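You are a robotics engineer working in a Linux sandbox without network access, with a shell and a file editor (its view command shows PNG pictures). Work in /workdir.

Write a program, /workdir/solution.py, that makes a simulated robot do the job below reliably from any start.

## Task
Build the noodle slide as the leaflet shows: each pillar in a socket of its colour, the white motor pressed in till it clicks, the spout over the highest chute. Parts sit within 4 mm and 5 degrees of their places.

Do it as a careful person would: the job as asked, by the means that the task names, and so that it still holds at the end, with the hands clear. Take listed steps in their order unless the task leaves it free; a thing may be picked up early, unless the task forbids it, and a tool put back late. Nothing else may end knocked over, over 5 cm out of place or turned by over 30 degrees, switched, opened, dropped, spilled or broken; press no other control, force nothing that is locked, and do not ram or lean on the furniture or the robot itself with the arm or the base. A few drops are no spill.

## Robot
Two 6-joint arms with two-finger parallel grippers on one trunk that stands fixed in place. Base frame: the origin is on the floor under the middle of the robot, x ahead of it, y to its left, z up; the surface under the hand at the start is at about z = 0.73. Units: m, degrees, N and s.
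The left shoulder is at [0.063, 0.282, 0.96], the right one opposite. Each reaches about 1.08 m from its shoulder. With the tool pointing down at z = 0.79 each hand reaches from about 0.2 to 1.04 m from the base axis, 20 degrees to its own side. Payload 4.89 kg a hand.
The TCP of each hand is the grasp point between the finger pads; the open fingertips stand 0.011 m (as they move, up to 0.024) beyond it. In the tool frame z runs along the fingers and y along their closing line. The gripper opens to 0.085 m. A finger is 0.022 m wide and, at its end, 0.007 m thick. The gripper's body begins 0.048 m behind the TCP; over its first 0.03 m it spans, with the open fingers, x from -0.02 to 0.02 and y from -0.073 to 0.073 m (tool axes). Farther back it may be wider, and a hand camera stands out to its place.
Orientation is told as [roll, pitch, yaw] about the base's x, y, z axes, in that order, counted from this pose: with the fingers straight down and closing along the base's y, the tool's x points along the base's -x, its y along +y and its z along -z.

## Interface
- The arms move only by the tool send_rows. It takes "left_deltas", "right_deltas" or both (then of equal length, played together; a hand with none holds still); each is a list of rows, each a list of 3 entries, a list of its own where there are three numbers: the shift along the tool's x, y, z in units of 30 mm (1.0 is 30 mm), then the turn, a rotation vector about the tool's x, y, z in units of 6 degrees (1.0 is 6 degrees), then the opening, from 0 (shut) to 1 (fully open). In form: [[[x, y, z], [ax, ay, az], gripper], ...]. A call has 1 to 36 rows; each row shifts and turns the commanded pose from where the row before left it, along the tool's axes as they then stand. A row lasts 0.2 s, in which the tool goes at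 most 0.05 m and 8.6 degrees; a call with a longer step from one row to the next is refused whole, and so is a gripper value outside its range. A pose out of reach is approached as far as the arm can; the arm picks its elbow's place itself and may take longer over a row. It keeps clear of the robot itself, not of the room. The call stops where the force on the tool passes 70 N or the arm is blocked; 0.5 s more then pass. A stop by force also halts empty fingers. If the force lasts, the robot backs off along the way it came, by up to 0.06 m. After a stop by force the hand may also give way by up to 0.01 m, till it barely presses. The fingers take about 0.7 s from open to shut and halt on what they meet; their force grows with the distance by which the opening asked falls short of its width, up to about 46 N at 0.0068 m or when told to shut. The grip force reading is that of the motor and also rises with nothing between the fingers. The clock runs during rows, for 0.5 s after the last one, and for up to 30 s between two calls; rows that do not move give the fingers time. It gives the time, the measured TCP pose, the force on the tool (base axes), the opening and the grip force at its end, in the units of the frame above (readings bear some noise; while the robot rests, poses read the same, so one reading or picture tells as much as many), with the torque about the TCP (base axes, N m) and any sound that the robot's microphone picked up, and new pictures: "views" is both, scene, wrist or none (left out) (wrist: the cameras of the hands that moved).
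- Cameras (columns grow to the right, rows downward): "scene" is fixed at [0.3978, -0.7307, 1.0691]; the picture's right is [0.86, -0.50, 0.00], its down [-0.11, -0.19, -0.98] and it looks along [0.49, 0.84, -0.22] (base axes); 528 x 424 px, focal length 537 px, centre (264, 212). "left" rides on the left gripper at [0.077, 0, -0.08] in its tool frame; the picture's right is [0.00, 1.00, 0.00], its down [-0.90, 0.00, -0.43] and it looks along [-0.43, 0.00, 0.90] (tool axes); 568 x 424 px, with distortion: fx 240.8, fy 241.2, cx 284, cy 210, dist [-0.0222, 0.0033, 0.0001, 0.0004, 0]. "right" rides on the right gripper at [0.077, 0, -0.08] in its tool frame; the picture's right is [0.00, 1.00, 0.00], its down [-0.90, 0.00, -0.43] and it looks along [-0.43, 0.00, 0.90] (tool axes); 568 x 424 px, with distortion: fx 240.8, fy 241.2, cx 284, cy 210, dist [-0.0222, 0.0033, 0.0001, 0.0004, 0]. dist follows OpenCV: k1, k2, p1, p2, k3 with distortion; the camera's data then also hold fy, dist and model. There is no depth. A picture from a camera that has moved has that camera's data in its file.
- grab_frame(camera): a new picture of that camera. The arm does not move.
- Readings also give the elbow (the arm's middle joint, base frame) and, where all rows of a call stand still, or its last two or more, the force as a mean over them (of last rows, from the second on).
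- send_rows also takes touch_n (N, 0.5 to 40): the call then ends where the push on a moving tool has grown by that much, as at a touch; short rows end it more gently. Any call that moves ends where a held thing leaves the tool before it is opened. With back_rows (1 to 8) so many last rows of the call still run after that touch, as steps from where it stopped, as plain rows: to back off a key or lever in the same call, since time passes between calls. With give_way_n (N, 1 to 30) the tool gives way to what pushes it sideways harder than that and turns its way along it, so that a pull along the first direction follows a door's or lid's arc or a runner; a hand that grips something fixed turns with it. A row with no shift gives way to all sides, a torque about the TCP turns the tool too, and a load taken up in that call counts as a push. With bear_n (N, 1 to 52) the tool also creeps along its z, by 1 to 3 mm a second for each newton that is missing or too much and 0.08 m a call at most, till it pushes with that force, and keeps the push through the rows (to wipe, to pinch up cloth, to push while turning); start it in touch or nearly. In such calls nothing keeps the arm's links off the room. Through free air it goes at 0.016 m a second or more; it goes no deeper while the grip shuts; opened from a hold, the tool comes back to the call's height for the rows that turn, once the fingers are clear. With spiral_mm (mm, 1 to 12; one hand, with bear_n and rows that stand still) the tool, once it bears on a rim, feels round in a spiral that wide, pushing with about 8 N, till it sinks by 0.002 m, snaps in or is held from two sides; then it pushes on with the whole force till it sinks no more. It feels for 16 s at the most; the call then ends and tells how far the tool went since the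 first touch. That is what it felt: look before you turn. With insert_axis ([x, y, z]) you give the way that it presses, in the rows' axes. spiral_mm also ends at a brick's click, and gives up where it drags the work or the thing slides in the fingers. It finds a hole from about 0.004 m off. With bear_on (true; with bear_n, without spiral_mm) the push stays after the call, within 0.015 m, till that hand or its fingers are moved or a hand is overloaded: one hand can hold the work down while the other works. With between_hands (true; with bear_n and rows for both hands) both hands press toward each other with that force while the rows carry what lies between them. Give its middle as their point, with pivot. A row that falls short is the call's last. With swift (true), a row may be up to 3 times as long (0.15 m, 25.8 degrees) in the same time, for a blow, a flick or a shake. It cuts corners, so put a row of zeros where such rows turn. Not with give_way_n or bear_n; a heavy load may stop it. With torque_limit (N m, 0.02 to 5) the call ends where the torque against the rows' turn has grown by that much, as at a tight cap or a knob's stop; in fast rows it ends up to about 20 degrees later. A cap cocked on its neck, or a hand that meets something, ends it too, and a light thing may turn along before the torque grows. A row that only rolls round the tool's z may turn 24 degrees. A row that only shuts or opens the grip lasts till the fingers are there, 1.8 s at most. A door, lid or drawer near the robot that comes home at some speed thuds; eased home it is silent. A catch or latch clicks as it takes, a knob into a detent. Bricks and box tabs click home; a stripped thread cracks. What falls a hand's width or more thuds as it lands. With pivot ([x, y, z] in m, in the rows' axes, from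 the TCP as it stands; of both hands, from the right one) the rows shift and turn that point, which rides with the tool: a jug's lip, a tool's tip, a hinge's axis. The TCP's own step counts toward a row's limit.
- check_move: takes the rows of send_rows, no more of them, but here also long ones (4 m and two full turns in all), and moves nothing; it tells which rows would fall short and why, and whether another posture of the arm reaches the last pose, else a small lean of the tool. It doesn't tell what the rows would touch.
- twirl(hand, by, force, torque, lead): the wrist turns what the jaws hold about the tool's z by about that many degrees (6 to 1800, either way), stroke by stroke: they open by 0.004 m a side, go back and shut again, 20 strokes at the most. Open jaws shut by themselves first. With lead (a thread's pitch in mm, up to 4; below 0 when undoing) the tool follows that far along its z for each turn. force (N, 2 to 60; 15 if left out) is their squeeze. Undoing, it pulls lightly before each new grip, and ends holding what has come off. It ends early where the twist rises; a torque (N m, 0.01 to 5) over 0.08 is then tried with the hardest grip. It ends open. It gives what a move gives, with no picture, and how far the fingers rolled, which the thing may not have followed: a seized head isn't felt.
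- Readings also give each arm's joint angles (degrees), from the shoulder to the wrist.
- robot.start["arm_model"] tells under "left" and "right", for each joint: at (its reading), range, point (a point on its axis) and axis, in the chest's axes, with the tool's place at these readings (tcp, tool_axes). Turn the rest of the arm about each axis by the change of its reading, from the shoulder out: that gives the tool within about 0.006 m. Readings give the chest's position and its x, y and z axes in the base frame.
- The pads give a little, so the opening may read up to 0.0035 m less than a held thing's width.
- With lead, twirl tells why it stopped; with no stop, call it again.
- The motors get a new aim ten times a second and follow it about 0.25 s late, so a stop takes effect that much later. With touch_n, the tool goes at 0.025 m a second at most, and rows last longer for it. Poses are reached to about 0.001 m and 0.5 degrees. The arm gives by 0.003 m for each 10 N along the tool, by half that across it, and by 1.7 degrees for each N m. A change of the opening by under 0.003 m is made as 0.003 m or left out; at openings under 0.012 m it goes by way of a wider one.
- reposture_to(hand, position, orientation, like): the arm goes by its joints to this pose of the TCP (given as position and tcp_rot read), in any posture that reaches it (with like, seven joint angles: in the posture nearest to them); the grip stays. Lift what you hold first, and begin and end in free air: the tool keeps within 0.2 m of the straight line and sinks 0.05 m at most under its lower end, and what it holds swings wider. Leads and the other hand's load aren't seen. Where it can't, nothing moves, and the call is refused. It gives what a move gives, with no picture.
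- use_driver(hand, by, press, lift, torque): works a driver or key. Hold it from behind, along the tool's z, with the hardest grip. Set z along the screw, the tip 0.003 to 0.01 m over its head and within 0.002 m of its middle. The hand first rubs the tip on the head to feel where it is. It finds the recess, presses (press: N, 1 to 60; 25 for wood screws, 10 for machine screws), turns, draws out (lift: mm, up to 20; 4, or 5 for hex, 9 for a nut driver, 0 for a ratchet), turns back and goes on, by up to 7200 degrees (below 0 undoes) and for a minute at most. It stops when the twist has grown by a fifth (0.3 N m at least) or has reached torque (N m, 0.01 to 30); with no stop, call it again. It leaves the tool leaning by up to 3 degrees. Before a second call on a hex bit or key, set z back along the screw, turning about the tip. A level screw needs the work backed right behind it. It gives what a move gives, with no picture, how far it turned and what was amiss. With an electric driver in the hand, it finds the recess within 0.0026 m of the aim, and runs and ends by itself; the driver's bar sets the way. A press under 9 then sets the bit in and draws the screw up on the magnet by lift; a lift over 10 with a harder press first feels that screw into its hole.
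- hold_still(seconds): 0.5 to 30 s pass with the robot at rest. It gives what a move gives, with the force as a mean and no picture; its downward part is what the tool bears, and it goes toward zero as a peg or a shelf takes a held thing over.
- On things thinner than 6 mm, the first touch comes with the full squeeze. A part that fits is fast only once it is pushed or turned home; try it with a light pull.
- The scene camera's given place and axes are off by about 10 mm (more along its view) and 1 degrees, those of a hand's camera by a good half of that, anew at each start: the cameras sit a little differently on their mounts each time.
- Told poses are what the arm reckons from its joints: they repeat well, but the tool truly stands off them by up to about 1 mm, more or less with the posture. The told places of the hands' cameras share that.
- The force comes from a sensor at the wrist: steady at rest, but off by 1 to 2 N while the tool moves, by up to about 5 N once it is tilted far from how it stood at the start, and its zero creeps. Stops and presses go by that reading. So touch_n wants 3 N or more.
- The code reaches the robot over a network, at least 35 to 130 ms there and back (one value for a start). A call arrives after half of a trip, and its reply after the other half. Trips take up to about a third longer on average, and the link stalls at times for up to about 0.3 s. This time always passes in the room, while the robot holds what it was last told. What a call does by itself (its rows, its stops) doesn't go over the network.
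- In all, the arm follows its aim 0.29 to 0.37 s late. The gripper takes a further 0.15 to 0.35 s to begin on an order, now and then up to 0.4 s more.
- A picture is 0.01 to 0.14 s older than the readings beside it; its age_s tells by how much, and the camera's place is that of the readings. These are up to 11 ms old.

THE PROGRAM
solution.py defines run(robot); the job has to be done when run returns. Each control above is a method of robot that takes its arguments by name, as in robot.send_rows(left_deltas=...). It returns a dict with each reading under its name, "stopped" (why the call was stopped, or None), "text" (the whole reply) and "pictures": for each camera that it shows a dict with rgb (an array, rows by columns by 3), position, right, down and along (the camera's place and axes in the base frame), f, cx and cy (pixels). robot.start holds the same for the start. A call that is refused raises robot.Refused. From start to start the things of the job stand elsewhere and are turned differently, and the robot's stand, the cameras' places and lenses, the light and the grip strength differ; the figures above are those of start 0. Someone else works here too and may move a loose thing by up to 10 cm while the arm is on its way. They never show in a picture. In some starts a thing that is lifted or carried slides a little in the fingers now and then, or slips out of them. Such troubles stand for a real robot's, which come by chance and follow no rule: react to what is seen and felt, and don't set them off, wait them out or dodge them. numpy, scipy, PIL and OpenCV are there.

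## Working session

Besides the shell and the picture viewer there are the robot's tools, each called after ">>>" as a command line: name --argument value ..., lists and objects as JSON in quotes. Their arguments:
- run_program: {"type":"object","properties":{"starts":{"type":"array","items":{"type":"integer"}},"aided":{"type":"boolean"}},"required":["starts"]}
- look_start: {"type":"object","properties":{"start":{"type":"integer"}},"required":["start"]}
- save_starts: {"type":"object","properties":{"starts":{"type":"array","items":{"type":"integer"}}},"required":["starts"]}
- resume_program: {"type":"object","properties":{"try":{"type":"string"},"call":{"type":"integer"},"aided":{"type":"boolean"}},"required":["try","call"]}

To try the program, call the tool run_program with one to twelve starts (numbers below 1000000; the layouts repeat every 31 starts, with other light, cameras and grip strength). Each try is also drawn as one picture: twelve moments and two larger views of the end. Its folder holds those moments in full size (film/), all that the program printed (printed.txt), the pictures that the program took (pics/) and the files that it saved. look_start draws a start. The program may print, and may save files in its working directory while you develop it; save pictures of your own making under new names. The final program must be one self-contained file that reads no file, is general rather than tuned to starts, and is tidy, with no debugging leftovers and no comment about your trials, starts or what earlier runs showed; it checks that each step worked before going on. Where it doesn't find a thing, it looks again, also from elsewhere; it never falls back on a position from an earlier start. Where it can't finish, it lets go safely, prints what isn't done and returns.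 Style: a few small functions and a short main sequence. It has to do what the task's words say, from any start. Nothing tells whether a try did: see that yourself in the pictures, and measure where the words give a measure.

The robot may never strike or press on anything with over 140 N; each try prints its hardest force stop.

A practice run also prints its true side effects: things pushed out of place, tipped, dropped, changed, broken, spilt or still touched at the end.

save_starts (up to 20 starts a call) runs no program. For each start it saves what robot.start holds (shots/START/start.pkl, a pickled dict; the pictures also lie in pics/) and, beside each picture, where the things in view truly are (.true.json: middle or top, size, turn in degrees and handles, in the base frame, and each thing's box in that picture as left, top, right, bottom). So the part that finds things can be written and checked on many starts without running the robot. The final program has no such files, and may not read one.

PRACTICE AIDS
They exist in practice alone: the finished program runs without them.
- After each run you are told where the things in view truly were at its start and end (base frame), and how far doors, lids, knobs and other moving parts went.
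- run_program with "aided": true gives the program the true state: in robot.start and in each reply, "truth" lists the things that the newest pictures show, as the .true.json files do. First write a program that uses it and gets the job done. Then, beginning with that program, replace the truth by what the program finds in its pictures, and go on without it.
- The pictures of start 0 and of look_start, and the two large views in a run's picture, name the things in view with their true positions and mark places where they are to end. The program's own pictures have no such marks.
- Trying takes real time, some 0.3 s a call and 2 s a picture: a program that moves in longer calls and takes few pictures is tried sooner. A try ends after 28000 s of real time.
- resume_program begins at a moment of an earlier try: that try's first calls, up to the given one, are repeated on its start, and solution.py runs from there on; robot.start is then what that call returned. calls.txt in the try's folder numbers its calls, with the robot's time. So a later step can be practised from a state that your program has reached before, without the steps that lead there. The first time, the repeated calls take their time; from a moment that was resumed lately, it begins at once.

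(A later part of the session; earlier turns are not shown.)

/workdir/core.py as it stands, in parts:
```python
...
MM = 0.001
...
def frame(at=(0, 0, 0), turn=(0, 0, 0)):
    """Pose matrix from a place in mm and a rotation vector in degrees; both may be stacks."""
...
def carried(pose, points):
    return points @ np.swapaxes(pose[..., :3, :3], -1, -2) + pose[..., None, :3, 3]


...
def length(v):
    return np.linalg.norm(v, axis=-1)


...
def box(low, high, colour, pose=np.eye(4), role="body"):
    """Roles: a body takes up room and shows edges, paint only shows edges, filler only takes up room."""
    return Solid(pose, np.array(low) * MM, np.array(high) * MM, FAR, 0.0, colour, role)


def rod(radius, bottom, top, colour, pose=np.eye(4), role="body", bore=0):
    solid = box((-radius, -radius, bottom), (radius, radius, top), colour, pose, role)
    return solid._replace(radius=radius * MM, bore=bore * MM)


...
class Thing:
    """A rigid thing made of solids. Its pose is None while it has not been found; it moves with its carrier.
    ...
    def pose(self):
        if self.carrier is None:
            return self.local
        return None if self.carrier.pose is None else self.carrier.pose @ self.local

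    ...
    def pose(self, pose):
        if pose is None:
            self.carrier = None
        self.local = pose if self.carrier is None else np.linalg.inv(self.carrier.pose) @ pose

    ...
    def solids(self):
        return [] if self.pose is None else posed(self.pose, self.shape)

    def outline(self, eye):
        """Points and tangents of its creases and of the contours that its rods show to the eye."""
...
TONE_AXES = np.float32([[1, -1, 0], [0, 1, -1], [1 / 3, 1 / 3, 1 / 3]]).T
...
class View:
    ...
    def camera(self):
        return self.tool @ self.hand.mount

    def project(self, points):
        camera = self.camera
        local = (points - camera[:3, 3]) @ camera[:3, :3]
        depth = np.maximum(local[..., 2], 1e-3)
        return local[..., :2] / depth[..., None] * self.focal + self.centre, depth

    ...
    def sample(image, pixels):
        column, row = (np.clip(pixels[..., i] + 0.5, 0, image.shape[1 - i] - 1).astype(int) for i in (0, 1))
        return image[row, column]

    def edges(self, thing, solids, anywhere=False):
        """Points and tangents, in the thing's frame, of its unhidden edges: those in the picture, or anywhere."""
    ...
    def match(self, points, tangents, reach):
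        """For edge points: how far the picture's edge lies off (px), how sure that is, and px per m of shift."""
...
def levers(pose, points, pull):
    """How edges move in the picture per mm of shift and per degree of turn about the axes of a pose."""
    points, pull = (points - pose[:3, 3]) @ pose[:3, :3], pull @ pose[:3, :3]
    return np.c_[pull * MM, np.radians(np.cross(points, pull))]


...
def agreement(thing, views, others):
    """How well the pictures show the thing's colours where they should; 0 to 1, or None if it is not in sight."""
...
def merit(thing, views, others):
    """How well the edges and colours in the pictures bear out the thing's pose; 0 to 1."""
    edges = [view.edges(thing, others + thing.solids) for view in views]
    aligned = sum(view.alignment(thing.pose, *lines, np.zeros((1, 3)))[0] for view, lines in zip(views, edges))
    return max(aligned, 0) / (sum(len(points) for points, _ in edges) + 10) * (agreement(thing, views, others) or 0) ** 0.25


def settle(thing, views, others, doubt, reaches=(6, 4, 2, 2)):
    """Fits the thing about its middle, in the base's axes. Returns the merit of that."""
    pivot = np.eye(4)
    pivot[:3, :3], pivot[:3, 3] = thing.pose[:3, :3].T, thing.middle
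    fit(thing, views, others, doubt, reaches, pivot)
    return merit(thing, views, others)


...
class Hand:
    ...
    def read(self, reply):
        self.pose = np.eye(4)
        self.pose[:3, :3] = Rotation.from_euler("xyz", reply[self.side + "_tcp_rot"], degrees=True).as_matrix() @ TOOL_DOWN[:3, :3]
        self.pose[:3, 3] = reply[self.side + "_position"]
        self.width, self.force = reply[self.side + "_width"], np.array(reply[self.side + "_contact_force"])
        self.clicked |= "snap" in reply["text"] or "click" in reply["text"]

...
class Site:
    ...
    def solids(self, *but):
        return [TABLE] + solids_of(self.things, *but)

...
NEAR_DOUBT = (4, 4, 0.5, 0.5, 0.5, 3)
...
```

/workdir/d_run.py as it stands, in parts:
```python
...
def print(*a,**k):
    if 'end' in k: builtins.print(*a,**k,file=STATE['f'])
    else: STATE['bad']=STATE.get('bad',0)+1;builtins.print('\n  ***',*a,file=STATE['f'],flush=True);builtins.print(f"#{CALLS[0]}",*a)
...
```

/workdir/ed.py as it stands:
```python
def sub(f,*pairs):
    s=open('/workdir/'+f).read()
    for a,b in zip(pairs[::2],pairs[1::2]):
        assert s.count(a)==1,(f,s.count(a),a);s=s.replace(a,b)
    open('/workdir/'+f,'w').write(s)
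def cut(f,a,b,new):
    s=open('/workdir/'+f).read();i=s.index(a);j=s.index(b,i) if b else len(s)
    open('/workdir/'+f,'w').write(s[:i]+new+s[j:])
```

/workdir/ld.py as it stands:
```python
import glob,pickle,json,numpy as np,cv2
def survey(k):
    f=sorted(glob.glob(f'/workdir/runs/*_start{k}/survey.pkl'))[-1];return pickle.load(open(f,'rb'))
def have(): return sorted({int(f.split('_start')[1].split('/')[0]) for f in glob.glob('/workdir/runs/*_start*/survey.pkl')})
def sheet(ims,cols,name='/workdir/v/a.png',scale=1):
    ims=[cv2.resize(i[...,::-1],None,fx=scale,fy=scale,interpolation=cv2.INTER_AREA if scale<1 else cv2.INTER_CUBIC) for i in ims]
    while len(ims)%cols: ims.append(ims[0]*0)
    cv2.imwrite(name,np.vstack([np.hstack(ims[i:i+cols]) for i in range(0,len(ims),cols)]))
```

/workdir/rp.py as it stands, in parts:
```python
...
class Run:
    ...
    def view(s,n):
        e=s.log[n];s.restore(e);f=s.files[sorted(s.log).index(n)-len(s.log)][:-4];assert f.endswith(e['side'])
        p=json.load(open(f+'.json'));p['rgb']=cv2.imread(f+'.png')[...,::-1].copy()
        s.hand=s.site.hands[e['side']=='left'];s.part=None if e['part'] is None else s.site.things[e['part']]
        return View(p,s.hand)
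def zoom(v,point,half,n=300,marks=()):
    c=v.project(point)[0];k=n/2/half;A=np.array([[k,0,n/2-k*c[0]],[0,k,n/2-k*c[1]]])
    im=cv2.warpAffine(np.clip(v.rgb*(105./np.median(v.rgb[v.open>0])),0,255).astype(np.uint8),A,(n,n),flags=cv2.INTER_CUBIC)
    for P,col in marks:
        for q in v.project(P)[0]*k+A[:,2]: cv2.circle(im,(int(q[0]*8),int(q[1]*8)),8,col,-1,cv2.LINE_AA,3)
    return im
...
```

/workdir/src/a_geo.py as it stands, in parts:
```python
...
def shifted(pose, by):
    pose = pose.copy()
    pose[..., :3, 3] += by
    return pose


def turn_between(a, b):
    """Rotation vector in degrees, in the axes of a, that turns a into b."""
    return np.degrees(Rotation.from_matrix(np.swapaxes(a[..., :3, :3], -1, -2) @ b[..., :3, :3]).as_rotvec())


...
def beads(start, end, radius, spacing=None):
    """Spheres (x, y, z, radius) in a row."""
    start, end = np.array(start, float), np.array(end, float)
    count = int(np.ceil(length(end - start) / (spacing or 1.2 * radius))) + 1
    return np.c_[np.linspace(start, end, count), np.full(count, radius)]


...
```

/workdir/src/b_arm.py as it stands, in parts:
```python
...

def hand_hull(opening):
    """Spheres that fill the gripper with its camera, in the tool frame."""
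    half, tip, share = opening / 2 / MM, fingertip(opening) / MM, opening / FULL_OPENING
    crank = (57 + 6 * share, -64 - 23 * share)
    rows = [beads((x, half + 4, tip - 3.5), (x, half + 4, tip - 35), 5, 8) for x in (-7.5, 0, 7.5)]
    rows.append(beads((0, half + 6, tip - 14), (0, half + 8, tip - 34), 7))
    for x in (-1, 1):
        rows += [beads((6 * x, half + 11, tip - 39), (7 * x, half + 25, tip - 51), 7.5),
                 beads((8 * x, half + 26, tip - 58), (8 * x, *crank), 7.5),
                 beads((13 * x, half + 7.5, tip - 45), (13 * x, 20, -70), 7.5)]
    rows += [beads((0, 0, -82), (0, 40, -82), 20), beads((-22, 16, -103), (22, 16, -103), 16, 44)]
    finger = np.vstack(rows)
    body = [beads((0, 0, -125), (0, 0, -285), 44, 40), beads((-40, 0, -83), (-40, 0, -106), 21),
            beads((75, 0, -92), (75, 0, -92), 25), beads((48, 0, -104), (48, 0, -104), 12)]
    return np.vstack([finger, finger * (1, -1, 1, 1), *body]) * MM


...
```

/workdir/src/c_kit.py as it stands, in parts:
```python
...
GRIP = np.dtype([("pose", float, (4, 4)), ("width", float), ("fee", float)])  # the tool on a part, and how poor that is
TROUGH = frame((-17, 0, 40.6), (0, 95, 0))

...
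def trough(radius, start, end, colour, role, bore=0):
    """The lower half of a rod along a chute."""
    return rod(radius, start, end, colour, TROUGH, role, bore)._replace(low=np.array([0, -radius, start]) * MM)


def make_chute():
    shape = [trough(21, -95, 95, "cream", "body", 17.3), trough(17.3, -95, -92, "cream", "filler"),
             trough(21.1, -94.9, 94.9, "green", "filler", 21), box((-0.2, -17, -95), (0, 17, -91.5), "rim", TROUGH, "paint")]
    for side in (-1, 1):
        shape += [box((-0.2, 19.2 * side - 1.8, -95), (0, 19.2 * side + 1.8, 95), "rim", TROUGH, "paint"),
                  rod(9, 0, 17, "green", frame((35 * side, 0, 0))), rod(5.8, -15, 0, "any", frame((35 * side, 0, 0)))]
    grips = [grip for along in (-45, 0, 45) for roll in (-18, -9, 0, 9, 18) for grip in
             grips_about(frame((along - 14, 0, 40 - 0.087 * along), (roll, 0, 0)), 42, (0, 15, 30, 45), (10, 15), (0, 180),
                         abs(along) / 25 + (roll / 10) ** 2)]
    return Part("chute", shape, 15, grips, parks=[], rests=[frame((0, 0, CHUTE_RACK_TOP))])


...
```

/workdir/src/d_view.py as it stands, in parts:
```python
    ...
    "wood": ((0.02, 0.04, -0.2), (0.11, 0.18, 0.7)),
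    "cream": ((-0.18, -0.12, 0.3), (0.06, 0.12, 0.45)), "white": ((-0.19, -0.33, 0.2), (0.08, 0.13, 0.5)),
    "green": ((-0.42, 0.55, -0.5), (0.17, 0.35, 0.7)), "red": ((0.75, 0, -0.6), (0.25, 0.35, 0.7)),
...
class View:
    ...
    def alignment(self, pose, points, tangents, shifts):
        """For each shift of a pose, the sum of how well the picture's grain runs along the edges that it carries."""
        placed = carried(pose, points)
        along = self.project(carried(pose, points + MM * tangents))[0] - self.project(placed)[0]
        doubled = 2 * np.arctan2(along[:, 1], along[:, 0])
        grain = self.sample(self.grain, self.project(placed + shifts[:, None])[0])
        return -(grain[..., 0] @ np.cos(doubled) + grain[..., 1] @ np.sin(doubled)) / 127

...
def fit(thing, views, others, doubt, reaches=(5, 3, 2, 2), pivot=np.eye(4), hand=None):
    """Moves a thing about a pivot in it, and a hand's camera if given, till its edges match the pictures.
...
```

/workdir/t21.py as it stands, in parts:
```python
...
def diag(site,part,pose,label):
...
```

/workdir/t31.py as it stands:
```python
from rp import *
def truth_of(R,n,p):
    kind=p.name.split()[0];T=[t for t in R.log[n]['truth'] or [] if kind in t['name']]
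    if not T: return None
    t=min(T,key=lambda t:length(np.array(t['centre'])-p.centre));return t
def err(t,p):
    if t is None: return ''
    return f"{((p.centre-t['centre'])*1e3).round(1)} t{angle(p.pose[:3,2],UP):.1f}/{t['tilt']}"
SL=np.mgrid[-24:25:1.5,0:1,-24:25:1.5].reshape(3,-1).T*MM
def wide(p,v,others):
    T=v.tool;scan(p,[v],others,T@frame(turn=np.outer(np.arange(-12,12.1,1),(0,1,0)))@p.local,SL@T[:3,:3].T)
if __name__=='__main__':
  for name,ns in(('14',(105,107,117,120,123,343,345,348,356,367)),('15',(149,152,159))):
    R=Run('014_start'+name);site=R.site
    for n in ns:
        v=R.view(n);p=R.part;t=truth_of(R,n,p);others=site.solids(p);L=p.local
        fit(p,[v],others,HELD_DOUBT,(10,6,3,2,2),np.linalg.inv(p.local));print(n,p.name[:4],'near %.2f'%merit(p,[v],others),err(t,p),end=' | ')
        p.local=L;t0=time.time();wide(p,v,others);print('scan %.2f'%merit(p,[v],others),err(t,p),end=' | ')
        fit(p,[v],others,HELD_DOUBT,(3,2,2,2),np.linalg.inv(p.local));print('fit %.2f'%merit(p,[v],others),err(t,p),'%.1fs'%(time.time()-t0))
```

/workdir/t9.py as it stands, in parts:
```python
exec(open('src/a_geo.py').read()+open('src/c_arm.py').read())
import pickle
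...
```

View /workdir/v/a.png

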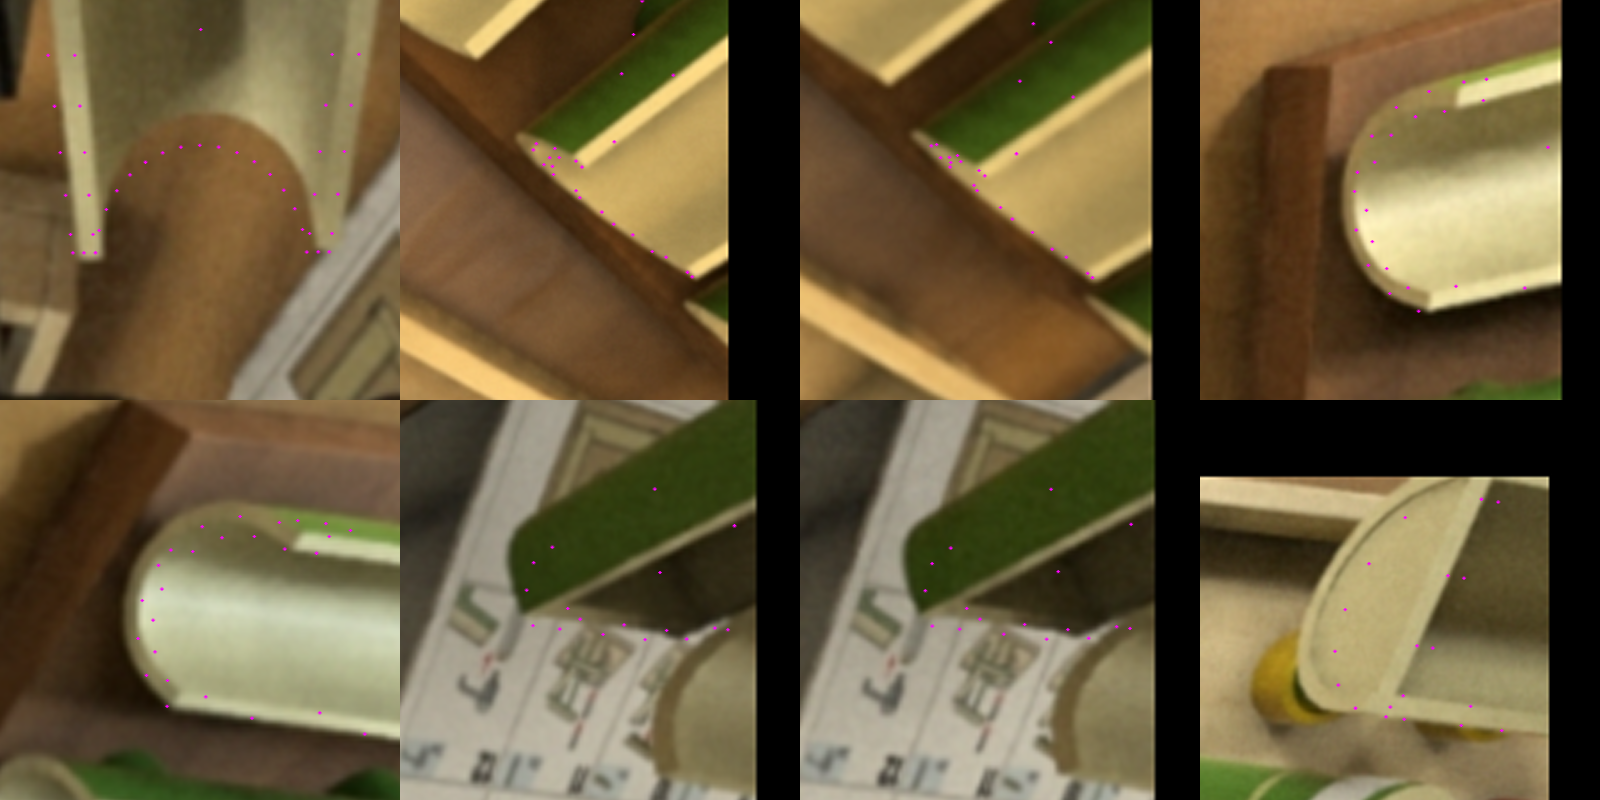

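```bash
cd /workdir; cat ba.py; cat > sf.py <<'EOF'
"""shape fitting: samples = [(views, pose, others)]"""
from rp import *
def samples(kind,names=('0','2','6','11','14','15'),batch='014',fns=('take',)):
    out=[]
    for name in names:
        R=Run(f'{batch}_start'+name);site=R.site;ns=sorted(R.log)
        for k,n in enumerate(ns[:-2]):
            e=R.log[n]
            if e['part'] is None or kind not in site.things[e['part']].name: continue
            if e['fn']=='take' and e['things'][e['part']][1] in('left','right'):
                import copy
                V=[]
                for m in ns[k-2:k]:
                    v=R.view(m);v.hand=copy.copy(v.hand);V.append(v)
                out.append([V,R.part.pose,site.solids(R.part),(name,n)])
    return out
def shape_fit(make,theta,free,S,doubt=(5,5,5,3,3,3),its=(5,3,3,2,2,2),quiet=False):
    theta=dict(theta)
    for reach in its:
        t=make(**theta);alts=[make(**{**theta,k:theta[k]+.01}) for k in free]
        H=np.eye(len(free))*.05;g=np.zeros(len(free));ms=[]
        for s in S:
            V,t.pose,others=s[:3];m=settle(t,V,others,doubt,(reach,2));s[1]=t.pose;ms.append(m);J=[];O=[];W=[]
            for v in V:
                eye=carried(np.linalg.inv(t.pose),v.camera[:3,3])[0]
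                A,_=t.outline(eye);P,T=v.edges(t,others+t.solids)
                if not len(P): continue
                idx=length(P[:,None]-A).argmin(1);D=[]
                for a in alts:
                    B=next(iter(a.outline(eye)));D.append((B-A)[idx]/.01 if len(B)==len(A) else 0*P)
                Pw=carried(t.pose,P);off,tr,pull=v.match(Pw,T@t.pose[:3,:3].T,reach)
                J.append(np.c_[levers(t.pose,Pw,pull),np.stack([((d@t.pose[:3,:3].T)*pull).sum(1) for d in D],1)]);O.append(off);W.append(tr/(1+(off/(.3*reach))**2))
            J,O,W=map(np.concatenate,(J,O,W));N=(J.T*W)@J;b=(J.T*W)@O;N[:6,:6]+=np.diag(1/(np.array(doubt)+1e-3)**2)
            K=N[6:,:6]@np.linalg.inv(N[:6,:6]);H+=N[6:,6:]-K@N[:6,6:];g+=b[6:]-K@b[:6]
        d=np.linalg.solve(H,g)
        for k,x in zip(free,d): theta[k]+=1.3*x
        if not quiet: print('merit %.3f'%np.mean(ms),{k:round(float(theta[k]),2) for k in free})
    print('sd',np.sqrt(np.diag(np.linalg.inv(H))),np.round(ms,2))
    return theta
EOF
cat > t34.py <<'EOF'
from sf import *
def make(R=21,r=18,h=6,x0=-95,x1=95,e0=-94,e1=-91,zc=34.6,he=6,slope=5):
    T=frame((-17,0,zc),(0,90+slope,0))
    tr=lambda radius,s,e,c,role,bore=0: rod(radius,s,e,c,T,role,bore)._replace(low=np.array([0,-radius,s])*MM)
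    shape=[tr(R,x0,x1,'cream','body',r),tr(r,e0,e1,'cream','filler'),tr(R+.1,x0+.1,x1-.1,'green','filler',R),box((-he,-r,e0),(-he+.2,r,e1),'rim',T,'paint'),box((-he+.2,-r,e0),(0,r,e1),'cream',T,'filler')]
    for s in(-1,1):
        a,b=sorted((s*r,s*R))
        shape+=[box((-h,a,x0),(-h+.2,b,x1),'rim',T,'paint'),box((-h+.2,a,x0),(0,b,x1),'cream',T,'filler')]
        shape+=[rod(9,0,17,'green',frame((35*s,0,0))),rod(5.8,-15,0,'any',frame((35*s,0,0)))]
    return Thing('chute',shape)
if __name__=='__main__':
    S=samples('chute');print(len(S))
    th=shape_fit(make,dict(R=21,r=18,h=6,x0=-95,x1=95,e0=-94,e1=-91,zc=34.6,he=6,slope=5),['r','h','x0','e0','e1','he'],S)
    for s in S: print(s[3],s[1][:3,3]*1e3,np.degrees(s[1][2,:2]))
EOF
python t34.py
```

```text
"""bundle adjustment helpers on logged runs"""
from rp import *
def campose(p):
    C=np.eye(4);C[:3,:3]=Rotation.from_matrix(np.array([p['right'],p['down'],p['along']]).T).as_matrix();C[:3,3]=p['position'];return C
def cview(R,n):
    v=R.view(n);f=R.files[sorted(R.log).index(n)-len(R.log)][:-4];v.told=v.tool;v.tool=v.cam=campose(json.load(open(f+'.json')))@np.linalg.inv(CAMERA_MOUNT);v.n=n;return v
def adjust(site,V,things,world=True,use='cam',its=(4,3,2,2,2)):
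    W={h.side:np.zeros(3) for h in site.hands};N=18+3*len(things)
    doubt=np.array(([10]*3+[2]*3+[1e-3,1e-3,5 if world else 1e-3])*2+[5,5,3]*len(things),float);doubt[15:17]=5 if world else 1e-3;moved=np.zeros(N)
    for it,reach in enumerate(its):
        S=[];O=[];T=[]
        for v in V:
            v.tool=shifted(getattr(v,use),W[v.hand.side]*MM);k=9*(v.hand.side=='left')
            for i,t in enumerate(things):
                P,Tn=v.edges(t,site.solids())
                if len(P)<5: continue
                P=carried(t.pose,P);off,tr,pull=v.match(P,Tn@t.pose[:3,:3].T,reach);s=np.zeros((len(P),N))
                s[:,k:k+6]=-levers(v.camera,P,pull);s[:,k+6:k+9]=-pull*MM;s[:,18+3*i:21+3*i]=levers(t.pose,P,pull)[:,[0,1,5]]
                S.append(s);O.append(off);T.append(tr)
        S,O,T=map(np.concatenate,(S,O,T));st=robust_step(S,O,T,doubt,moved,.25*reach);moved+=st
        for j,h in enumerate(site.hands): h.mount=h.mount@frame(st[9*j:9*j+3],st[9*j+3:9*j+6]);W[h.side]=W[h.side]+st[9*j+6:9*j+9]
        for i,t in enumerate(things): t.pose=t.pose@frame((*st[18+3*i:20+3*i],0),(0,0,st[20+3*i]))
    r=O-S@st;return W,(T*np.exp(-(r/.9)**2)).sum()/len(r),np.median(abs(r[T>.8]))
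def mounts(site): return ' '.join(f"{(d:=np.linalg.inv(CAMERA_MOUNT)@h.mount)[:3,3]*1e3}{turn_between(np.eye(4),d)}" for h in site.hands)
def labelled(thing,eye):
    out=[]
    for i,s in enumerate(thing.shape):
        if s.role=='filler': continue
        for j,(P,T) in enumerate(creases(s)):
            L=carried(np.linalg.inv(s.pose),P);Tl=T@s.pose[:3,:3]
            if s.radius<FAR: e1=unit(L*(1,1,0));e2=np.tile(UP,(len(P),1));lab=f"{i}{s.colour[:3]} r{length(L[0,:2])*1e3:.1f} z{L[0,2]*1e3:.1f} (dr,dz)"
            else:
                ax=[k for k in range(3) if abs(Tl[0,k])<.5];e1,e2=(np.tile(np.eye(3)[k],(len(P),1)) for k in ax);lab=f"{i}{s.colour[:3]} "+' '.join(f"{'xyz'[k]}{L[0,k]*1e3:.1f}" for k in ax)
            out.append((lab,P,T,e1@s.pose[:3,:3].T,e2@s.pose[:3,:3].T))
        local=(eye-s.pose[:3,3])@s.pose[:3,:3]
        if s.role=='body' and 1.2*s.radius<length(local[:2]):
            for b in np.arctan2(local[1],local[0])+np.array([-1,1])*np.arccos(s.radius/length(local[:2])):
                x,y=s.radius*np.cos(b),s.radius*np.sin(b)
                if x>=s.low[0]:
                    P,T=stroke(s.pose,(x,y,s.low[2]),(x,y,s.high[2]));e1=np.tile(s.pose[:3,:3]@(np.cos(b),np.sin(b),0),(len(P),1));out.append((f"{i}{s.colour[:3]} contour r{s.radius*1e3:.1f}",P,T,e1,0*e1))
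    return out
def collect(D,v,t,site,reach=2,key=lambda s:s):
    vis={tuple(p.round(6)) for p in v.edges(t,site.solids())[0]}
    for lab,P,T,e1,e2 in labelled(t,carried(np.linalg.inv(t.pose),v.camera[:3,3])[0]):
        k=np.array([tuple(p.round(6)) in vis for p in P])
        if k.any():
            Rm=t.pose[:3,:3].T;off,tr,pull=v.match(carried(t.pose,P[k]),T[k]@Rm,reach)
            D.setdefault(key(lab),[]).append(np.c_[(pull*(e1[k]@Rm)).sum(1)*MM,(pull*(e2[k]@Rm)).sum(1)*MM,off,tr])
def report(D,least=30):
    for lab,rows in D.items():
        A=np.vstack(rows)
        if len(A)<least: continue
        st=robust_step(A[:,:2],A[:,2],A[:,3],np.array([1.,1.]),np.zeros(2),.6);r=A[:,2]-A[:,:2]@st
        print(f"{lab:34s} n{len(A):5d} trust{A[:,3].mean():.2f} good{(A[:,3]*np.exp(-(r/.9)**2)).mean():.2f} d={st}")
13
merit 0.381 {'r': 17.22, 'h': 6.38, 'x0': -95.44, 'e0': -94.47, 'e1': -90.24, 'he': 5.73}Traceback (most recent call last):
  File "/workdir/t34.py", line 13, in <module>
    th=shape_fit(make,dict(R=21,r=18,h=6,x0=-95,x1=95,e0=-94,e1=-91,zc=34.6,he=6,slope=5),['r','h','x0','e0','e1','he'],S)
  File "/workdir/sf.py", line 20, in shape_fit
    t=make(**theta);alts=[make(**{**theta,k:theta[k]+.01}) for k in free]
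  File "/workdir/t34.py", line 10, in make
    return Thing('chute',shape)
  File "/workdir/core.py", line 268, in __init__
    lines = [line for solid in shape if solid.role != "filler" for line in creases(solid)]
                                                                           ~~~~~~~^^^^^^^
  File "/workdir/core.py", line 354, in creases
    circles = [(solid.radius, z) for z in spans[2]] + [(solid.bore, solid.high[2])] * (solid.bore > 0)
                                                      ~~~~~~~~~~~~~~~~~~~~~~~~~~~~~~^~~~~~~~~~~~~~~~~~
TypeError: can't multiply sequence by non-int of type 'numpy.bool'
```

```bash
cd /workdir; sed -i 's/theta\[k\]+=1.3\*x/theta[k]+=1.3*float(x)/' sf.py; python t34.py
```

```text
13
merit 0.381 {'r': 17.22, 'h': 6.38, 'x0': -95.44, 'e0': -94.47, 'e1': -90.24, 'he': 5.73}
merit 0.404 {'r': 17.31, 'h': 6.24, 'x0': -95.05, 'e0': -94.03, 'e1': -89.79, 'he': 5.94}
merit 0.401 {'r': 17.3, 'h': 6.24, 'x0': -94.99, 'e0': -93.96, 'e1': -89.72, 'he': 6.01}
merit 0.390 {'r': 17.3, 'h': 6.26, 'x0': -94.98, 'e0': -93.95, 'e1': -89.69, 'he': 6.07}
merit 0.396 {'r': 17.3, 'h': 6.25, 'x0': -94.99, 'e0': -93.96, 'e1': -89.7, 'he': 6.05}
merit 0.397 {'r': 17.3, 'h': 6.26, 'x0': -94.95, 'e0': -93.92, 'e1': -89.66, 'he': 6.09}
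sd [0.03 0.19 0.24 0.25 0.25 0.27] [0.46 0.39 0.36 0.37 0.37 0.4  0.39 0.39 0.39 0.41 0.34 0.45 0.43]
('0', 147) [929.91 442.14 752.21] [ 0.34 -0.03]
('2', 152) [838.65 500.19 752.05] [-0.14 -0.68]
('2', 214) [770.93 487.84 752.16] [0.26 0.03]
('2', 277) [700.92 476.24 752.41] [ 0.24 -1.56]
('2', 357) [632.92 465.31 751.98] [-0.18  0.18]
('6', 148) [818.78 371.51 751.91] [-0.1  -0.04]
('6', 212) [748.32 356.15 752.06] [0.1 0.1]
('6', 275) [679.29 341.56 752.13] [ 0.07 -0.41]
('6', 356) [614.27 327.84 751.92] [-0.05  1.32]
('14', 168) [916.28 415.95 751.54] [-0.38 -3.34]
('14', 238) [850.54 400.8  751.44] [ 0.23 -0.2 ]
('14', 320) [782.42 383.99 751.7 ] [ 0.32 -0.47]
('15', 147) [822.82 438.68 751.65] [-0.01  0.54]
```

```bash
cd /workdir; cat > t32.py <<'EOF'
from t34 import *
S=samples('chute',('6','14'));t=make(21,17.3,6.25,-95,95,-94,-89.7,34.4,6.1);ims=[]
for s in (S[0],S[5]):
    V,t.pose,others=s[:3];print(settle(t,V,others,(5,5,5,3,3,3)),agreement(t,V,others))
    for v in V:
        P=carried(t.pose,v.edges(t,others+t.solids)[0]);ims.append(zoom(v,carried(t.pose,np.array([-.017,0,.04]))[0],170,750,[(P,(255,0,255))])[:,180:570])
sheet(ims,4)
EOF
python t32.py
```

```text
0.36307373962483297 0.12348730816772065
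0.3334743254393373 0.15680866259217768
```

View /workdir/v/a.png

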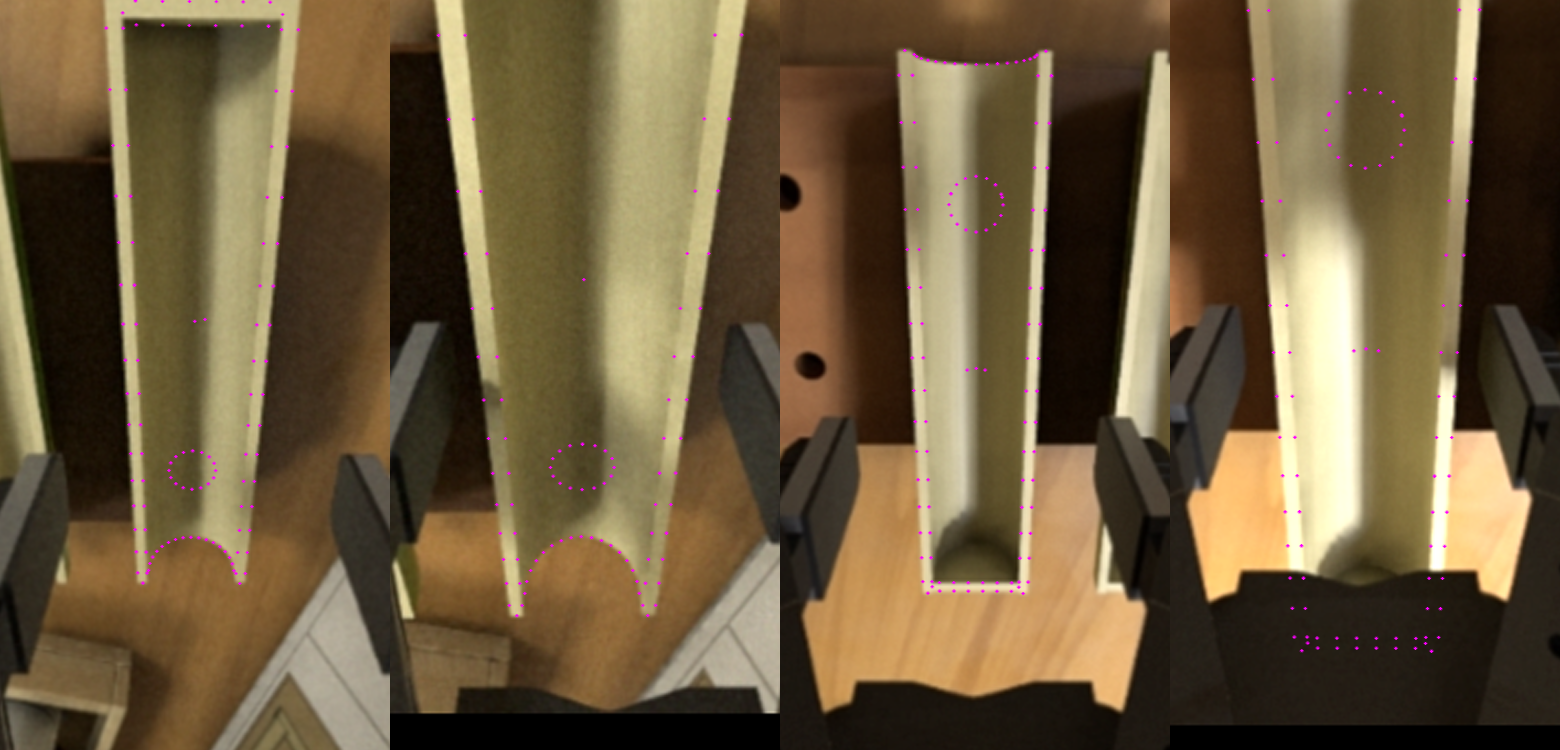

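```bash
cd /workdir; cat > t34.py <<'EOF'
from sf import *
def make(R=21,r=18,h=6,x0=-95,x1=95,e0=-94,e1=-91,zc=34.6,he=6,slope=5,ri=18,ro=21):
    T=frame((-17,0,zc),(0,90+slope,0))
    tr=lambda radius,s,e,c,role,bore=0: rod(radius,s,e,c,T,role,bore)._replace(low=np.array([0,-radius,s])*MM)
    shape=[tr(R,x0,x1,'cream','body',r),tr(r,e0,e1,'cream','filler'),tr(R+.1,x0+.1,x1-.1,'green','filler',R),box((-he,-r,e0),(-he+.2,r,e1),'rim',T,'paint'),box((-he+.2,-r,e0),(0,r,e1),'cream',T,'filler')]
    for s in(-1,1):
        a,b=sorted((s*ri,s*ro))
        shape+=[box((-h,a,x0),(-h+.2,b,x1),'rim',T,'paint'),box((-h+.2,a,x0),(0,b,x1),'cream',T,'filler')]
        shape+=[rod(9,0,13-3*s,'green',frame((35*s,0,0))),rod(5.8,-15,0,'any',frame((35*s,0,0)))]
    return Thing('chute',shape)
if __name__=='__main__':
    S=samples('chute');print(len(S))
    for s in S:
        for v in s[0]:
            c=carried(v.tool,np.array([.037,0,-.068]))[0];v.open[int(v.project(c)[0][1]):]=0
    th=shape_fit(make,dict(R=21,r=18,h=6,x0=-95,x1=95,e0=-94,e1=-91,zc=34.6,he=6,slope=5,ri=18,ro=21),['r','h','x0','e0','e1','he','ri'],S)
    for s in S: print(s[3],s[1][:3,3]*1e3,np.degrees(s[1][2,:2]))
    t=make(**th)
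    for s in S:
        V,t.pose=s[:2];v=V[0];P=carried(t.pose@frame((-17,0,34.6),(0,95,0)),np.array([(18*np.cos(a),18*np.sin(a),z) for a in np.linspace(-1.2,1.2,9) for z in range(-80,80,10)])*MM)
        px=v.project(P)[0];px=px[v.sample(v.open,px)>0]
        tones=np.log(v.rgb+np.float32(6))@TONE_AXES;T=v.sample(tones,px);T[:,:2]-=np.median(np.vstack(v.hand.tints[:9]),0)[:2];T[:,2]-=np.median(tones[v.open>0,2])
        print(s[3],T.mean(0),T.std(0),{k:round(float(v.sample(c,px).mean()/255),2) for k,c in v.colours.items() if k in('cream','wood','green','white','yellow')})
EOF
python t34.py
```

```text
13
merit 0.512 {'r': 17.43, 'h': 6.16, 'x0': -95.03, 'e0': -94.01, 'e1': -89.76, 'he': 5.58, 'ri': 17.15}
merit 0.565 {'r': 17.37, 'h': 6.26, 'x0': -94.93, 'e0': -93.84, 'e1': -89.52, 'he': 6.1, 'ri': 17.31}
merit 0.556 {'r': 17.37, 'h': 6.28, 'x0': -94.88, 'e0': -93.79, 'e1': -89.44, 'he': 6.18, 'ri': 17.29}
merit 0.557 {'r': 17.34, 'h': 6.32, 'x0': -94.81, 'e0': -93.68, 'e1': -89.38, 'he': 6.31, 'ri': 17.3}
merit 0.557 {'r': 17.34, 'h': 6.33, 'x0': -94.76, 'e0': -93.64, 'e1': -89.34, 'he': 6.34, 'ri': 17.3}
merit 0.560 {'r': 17.34, 'h': 6.34, 'x0': -94.78, 'e0': -93.65, 'e1': -89.36, 'he': 6.36, 'ri': 17.3}
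sd [0.09 0.22 0.25 0.27 0.26 0.3  0.03] [0.68 0.53 0.51 0.51 0.52 0.52 0.58 0.58 0.54 0.56 0.57 0.62 0.56]
('0', 147) [929.89 442.14 752.16] [ 0.3  -0.06]
('2', 152) [838.43 500.4  752.18] [-0.03 -1.  ]
('2', 214) [771.01 487.87 752.15] [0.2  0.13]
('2', 277) [701.17 476.28 752.35] [ 0.2  -1.14]
('2', 357) [633.03 465.37 752.08] [-0.18  0.33]
('6', 148) [819.14 370.94 751.64] [-0.26  0.34]
('6', 212) [748.38 356.15 752.  ] [0.09 0.21]
('6', 275) [679.4  341.57 752.08] [ 0.06 -0.25]
('6', 356) [614.06 328.06 752.01] [0.04 1.08]
('14', 168) [916.02 416.14 751.65] [-0.27 -3.64]
('14', 238) [850.49 400.8  751.41] [ 0.15 -0.28]
('14', 320) [782.44 384.   751.62] [ 0.33 -0.42]
('15', 147) [822.83 437.79 751.25] [-0.19  0.45]
('0', 147) [-0.1  -0.03  0.02] [0.01 0.04 0.13] {'wood': 0.5, 'cream': 0.33, 'white': 0.05, 'green': 0.03, 'yellow': 0.03}
('2', 152) [-0.1   0.05 -0.06] [0.05 0.13 0.35] {'wood': 0.46, 'cream': 0.31, 'white': 0.05, 'green': 0.05, 'yellow': 0.08}
('2', 214) [-0.11  0.02  0.09] [0.05 0.15 0.38] {'wood': 0.4, 'cream': 0.33, 'white': 0.1, 'green': 0.04, 'yellow': 0.07}
('2', 277) [-0.12  0.01  0.06] [0.05 0.15 0.38] {'wood': 0.4, 'cream': 0.33, 'white': 0.1, 'green': 0.05, 'yellow': 0.06}
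('2', 357) [-0.12  0.   -0.01] [0.05 0.15 0.38] {'wood': 0.35, 'cream': 0.34, 'white': 0.11, 'green': 0.05, 'yellow': 0.06}
('6', 148) [-0.06  0.02  0.02] [0.04 0.11 0.33] {'wood': 0.61, 'cream': 0.21, 'white': 0.06, 'green': 0.02, 'yellow': 0.06}
('6', 212) [-0.07  0.01  0.09] [0.04 0.13 0.35] {'wood': 0.56, 'cream': 0.23, 'white': 0.08, 'green': 0.02, 'yellow': 0.06}
('6', 275) [-0.07  0.01  0.04] [0.04 0.13 0.36] {'wood': 0.56, 'cream': 0.22, 'white': 0.08, 'green': 0.02, 'yellow': 0.06}
('6', 356) [-0.07  0.02 -0.07] [0.03 0.13 0.34] {'wood': 0.56, 'cream': 0.22, 'white': 0.06, 'green': 0.03, 'yellow': 0.06}
('14', 168) [-0.11  0.02  0.04] [0.04 0.13 0.36] {'wood': 0.46, 'cream': 0.29, 'white': 0.08, 'green': 0.04, 'yellow': 0.06}
('14', 238) [-0.12 -0.02  0.07] [0.04 0.15 0.39] {'wood': 0.4, 'cream': 0.31, 'white': 0.14, 'green': 0.04, 'yellow': 0.05}
('14', 320) [-0.12 -0.03  0.08] [0.04 0.15 0.39] {'wood': 0.39, 'cream': 0.31, 'white': 0.16, 'green': 0.04, 'yellow': 0.05}
('15', 147) [-0.1  -0.04  0.04] [0.04 0.12 0.33] {'wood': 0.48, 'cream': 0.28, 'white': 0.13, 'green': 0.03, 'yellow': 0.04}
```

```bash
cd /workdir; cat > t32.py <<'EOF'
from t34 import *
A=[];ims=[]
for name in('0','2','6','11','14','15'):
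  R=Run('014_start'+name)
  for side in('left','right'):
    ns=[n for n,e in R.log.items() if e['side']==side and e['part'] is None][-8:]
    V=[R.view(n) for n in ns];v=V[-1];im=np.max([v.rgb.sum(2) for v in V],0)
    c=v.project(carried(v.tool,np.array([.02,.012,-.06])))[0][0];col=im[:,int(c[0])]
    row=np.flatnonzero(col>.55*np.median(col[250:330]))[-1]+.5
    ray=v.hand.mount[:3,:3]@np.append((np.array([c[0],row])-v.centre)/v.focal,1);o=v.hand.mount[:3,3]
    print(name,side,row,o*1e3,[round((o[2]+ray[2]/ray[0]*(x-o[0]))*1e3,1) for x in(.015,.02,.025,.03,.037)])
    if name in('14','2'): ims.append((v.rgb*(.5+.5*v.open[...,None])*2).clip(0,255).astype(np.uint8))
sheet(ims,2)
EOF
python t32.py
```

```text
0 left 423.5 [ 75.44   2.91 -73.95] [np.float64(-48.0), np.float64(-50.1), np.float64(-52.3), np.float64(-54.4), np.float64(-57.4)]
0 right 403.5 [ 71.71   2.95 -78.74] [np.float64(-51.0), np.float64(-53.4), np.float64(-55.9), np.float64(-58.3), np.float64(-61.7)]
2 left 414.5 [ 75.43  -2.92 -80.73] [np.float64(-52.8), np.float64(-55.2), np.float64(-57.5), np.float64(-59.8), np.float64(-63.0)]
2 right 423.5 [ 72.17  -1.88 -60.38] [np.float64(-36.5), np.float64(-38.6), np.float64(-40.7), np.float64(-42.7), np.float64(-45.7)]
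6 left 419.5 [ 75.45  -2.13 -77.05] [np.float64(-51.3), np.float64(-53.5), np.float64(-55.6), np.float64(-57.7), np.float64(-60.7)]
6 right 375.5 [ 81.34   0.64 -89.99] [np.float64(-51.1), np.float64(-54.0), np.float64(-56.9), np.float64(-59.9), np.float64(-64.0)]
11 left 402.5 [ 77.37   2.04 -80.92] [np.float64(-51.1), np.float64(-53.5), np.float64(-55.9), np.float64(-58.2), np.float64(-61.6)]
11 right 391.5 [ 67.63  -3.4  -82.97] [np.float64(-55.4), np.float64(-58.0), np.float64(-60.7), np.float64(-63.3), np.float64(-66.9)]
14 left 362.5 [ 76.61  -0.48 -93.15] [np.float64(-55.2), np.float64(-58.3), np.float64(-61.4), np.float64(-64.4), np.float64(-68.8)]
14 right 376.5 [ 80.93   0.59 -88.17] [np.float64(-51.0), np.float64(-53.8), np.float64(-56.6), np.float64(-59.4), np.float64(-63.4)]
15 left 413.5 [ 73.11   2.87 -76.87] [np.float64(-50.8), np.float64(-53.0), np.float64(-55.3), np.float64(-57.5), np.float64(-60.7)]
15 right 423.5 [ 72.77  -1.61 -75.41] [np.float64(-50.8), np.float64(-52.9), np.float64(-55.0), np.float64(-57.2), np.float64(-60.1)]
```

View /workdir/v/a.png

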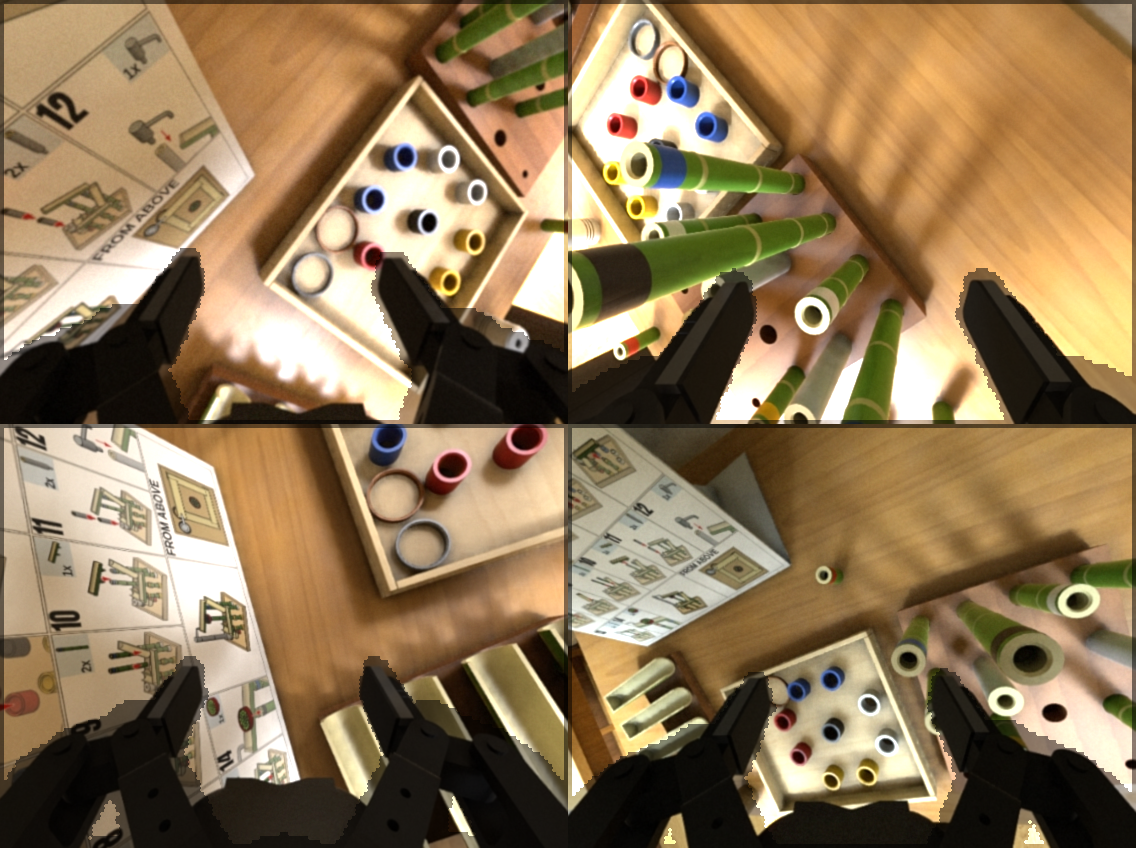

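```bash
cd /workdir; cat > /tmp/e1.py <<'EOF'
from ed import *
sub('src/a_geo.py' if 'def hand_hull' in open('src/a_geo.py').read() else 'src/b_arm.py','''                 beads((13 * x, half + 7.5, tip - 45), (13 * x, 20, -70), 7.5)]''','''                 beads((13 * x, half + 7.5, tip - 45), (13 * x, 20, -70), 7.5), beads((10 * x, 5, -60), (10 * x, 16, -60), 10)]''')
sub('src/c_kit.py','TROUGH = frame((-17, 0, 40.6), (0, 95, 0))','TROUGH = frame((-17.5, 0, 34.4), (0, 95, 0))')
cut('src/c_kit.py','''    shape = [trough(21, -95, 95''','''    grips = [grip for along''','''    shape = [trough(21, -95, 95, "cream", "body", 17.4), trough(21.1, -94.9, 94.9, "green", "filler", 21),
             trough(17.4, -94, -89.6, "cream", "filler")]
    for low, high in (((-21, -95), (-17.4, 95)), ((17.4, -95), (21, 95)), ((-17.4, -94), (17.4, -89.6))):
        shape += [box((-6.3, *low), (-6.1, *high), "rim", TROUGH, "paint"), box((-6.1, *low), (0, *high), "any", TROUGH, "filler")]
    for side in (-1, 1):
        shape += [rod(9, 0, 13 - 3 * side, "green", frame((35 * side, 0, 0))), rod(5.8, -15, 0, "any", frame((35 * side, 0, 0)))]
''')
sub('src/d_view.py','"cream": ((-0.18, -0.12, 0.3), (0.06, 0.12, 0.45))','"cream": ((-0.16, -0.07, 0.2), (0.06, 0.14, 0.5))')
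EOF
PYTHONPATH=. python /tmp/e1.py; python build.py -; cat > t33.py <<'EOF'
from t31 import *
import os,copy
def cases(names):
    out=[]
    for name in names:
        R=Run('014_start'+name);site=R.site;ns=sorted(R.log)
        for k,n in enumerate(ns[:-1]):
            e=R.log[n]
            if e['part'] is None or e['things'][e['part']][1] not in('left','right') or e['fn']!='take': continue
            if (name,n) in(('14',105),('14',343),('15',149),('14',206)): continue
            a,b=R.view(ns[k-2]),R.view(ns[k-1]);p=R.part;settle(p,[a,b],site.solids(p),NEAR_DOUBT,(10,6,3,2,2));L=np.linalg.inv(e['hands'][e['side']=='left']['pose']*0+b.tool)@p.pose
            v=R.view(n);p.local=L;fit(p,[v],site.solids(p),(1,1,1,1,1,1),(5,3,2,2),np.linalg.inv(p.local));L=p.local
            for m in (n,ns[k+1]):
                if R.log[m]['fn'] in('take','line_up'): out.append((R,name,m,L))
    return out
def foot_err(p,L):
    q=np.zeros(3);d=carried(p.local,q)[0]-carried(L,q)[0]
    return (d@L[:3,:3])*1e3
SL=np.mgrid[-21:21.1:.75,0:1,-21:21.1:.75].reshape(3,-1).T*MM
def peaks(p,v,others,K):
    T=v.tool;poses=T@frame(turn=np.outer(np.arange(-10,10.1,1),(0,1,0)))@p.local;shifts=SL@T[:3,:3].T
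    P,Tn=(r[::len(r)//120+1] for r in v.edges(p,others+p.solids,anywhere=True))
    sc=np.array([v.alignment(q,P,Tn,shifts) for q in poses]);out=[]
    for _ in range(K):
        a,b=np.unravel_index(sc.argmax(),sc.shape);out.append(shifted(poses[a],shifts[b]))
        sc[max(a-2,0):a+3,length(shifts-shifts[b])<.004]=-99
    return out
def refit(p,v,others,K=5):
    res=[]
    for q in peaks(p,v,others,K):
        p.pose=q;fit(p,[v],others,(6,.7,6,1,6,1),(3,2,2,2),np.linalg.inv(p.local));res.append((merit(p,[v],others),p.pose))
    k=int(np.argmax([r[0] for r in res]));p.pose=res[k][1];return k
if __name__=='__main__':
  rng=np.random.default_rng(0);rows=[]
  for R,name,n,L in cases(sys.argv[1:]):
    v=R.view(n);p=R.part;site=R.site;others=site.solids(p);p.local=L;m0=merit(p,[v],others)
    p.local=frame((rng.uniform(-10,10),0,rng.uniform(-10,10)),(0,rng.uniform(-5,5),0))@L
    t0=time.time();k=refit(p,v,others);e=foot_err(p,L);m=merit(p,[v],others);rows.append((length(e[:2]),abs(e[2]),m0,time.time()-t0))
    if length(e[:2])>2 or abs(e[2])>2.5 or m0<.4: print(name,n,R.log[n]['fn'][:4],p.name[:5],'lean%.0f'%np.degrees(np.arcsin(L[0,2])),'%.2f %.2f'%(m0,m),k,e.round(1),turn_between(L,p.local).round(1),'***'*int(length(e[:2])>3))
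  print(len(rows),np.percentile(rows,[10,50,90],axis=0))
EOF
export OMP_NUM_THREADS=1 OPENBLAS_NUM_THREADS=1; python t33.py 6 0 11 > o1.txt & python t33.py 14 2 15 > o2.txt; wait; cat o1.txt o2.txt
```

```text
6 105 line red p lean1 0.57 0.25 4 [ -4.7   6.9 -27.7] [8.2 5.3 0.1] ***
6 356 take chute lean-0 0.38 0.42 0 [-1.1 -0.2  0.4] [-0.3 -0.2  0. ] 
6 380 line riser lean-30 0.52 0.55 0 [-5.9  1.2  1.6] [ 3.  12.6  0.1] ***
6 448 line spout lean-50 0.37 0.39 0 [0.1 0.1 0.2] [-0.1  0.2 -0. ] 
52 [[0.07 0.05 0.45 0.24]
 [0.2  0.3  0.54 0.29]
 [1.06 1.39 0.63 0.36]]
14 75 line motor lean7 0.57 0.43 0 [ -2.9  -0.4 -20.9] [ 2.3 -7.3  0.1] 
14 170 line chute lean-0 0.45 0.46 4 [ 3.4  0.  -1.7] [-0.   1.   0.1] ***
2 131 line red p lean1 0.47 0.25 0 [ -7.9   4.9 -26.2] [-4.  -7.5  0. ] ***
2 152 take chute lean1 0.43 0.44 2 [-3.6 -0.4  1.5] [-0.2 -0.7 -0.1] ***
2 333 take blue  lean-30 0.55 0.55 4 [-0.9 -0.   2.6] [ 0.  -0.6 -0. ] 
2 359 line chute lean15 0.33 0.33 1 [ 0.1 -0.2 -0.4] [-0.2 -0.5  0.1] 
15 71 take motor lean7 0.57 0.58 1 [-0.3 -0.1  3.2] [ 2.2 -3.6  0. ] 
15 147 take chute lean0 0.53 0.53 0 [ 2.1 -0.  -0.8] [-0.   0.5 -0. ] 
15 149 line chute lean0 0.25 0.53 0 [ 1.4 -0.   0.2] [ 0.1 -3.3 -0.2] 
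56 [[0.04 0.06 0.44 0.22]
 [0.2  0.47 0.52 0.27]
 [1.28 1.78 0.6  0.36]]
```

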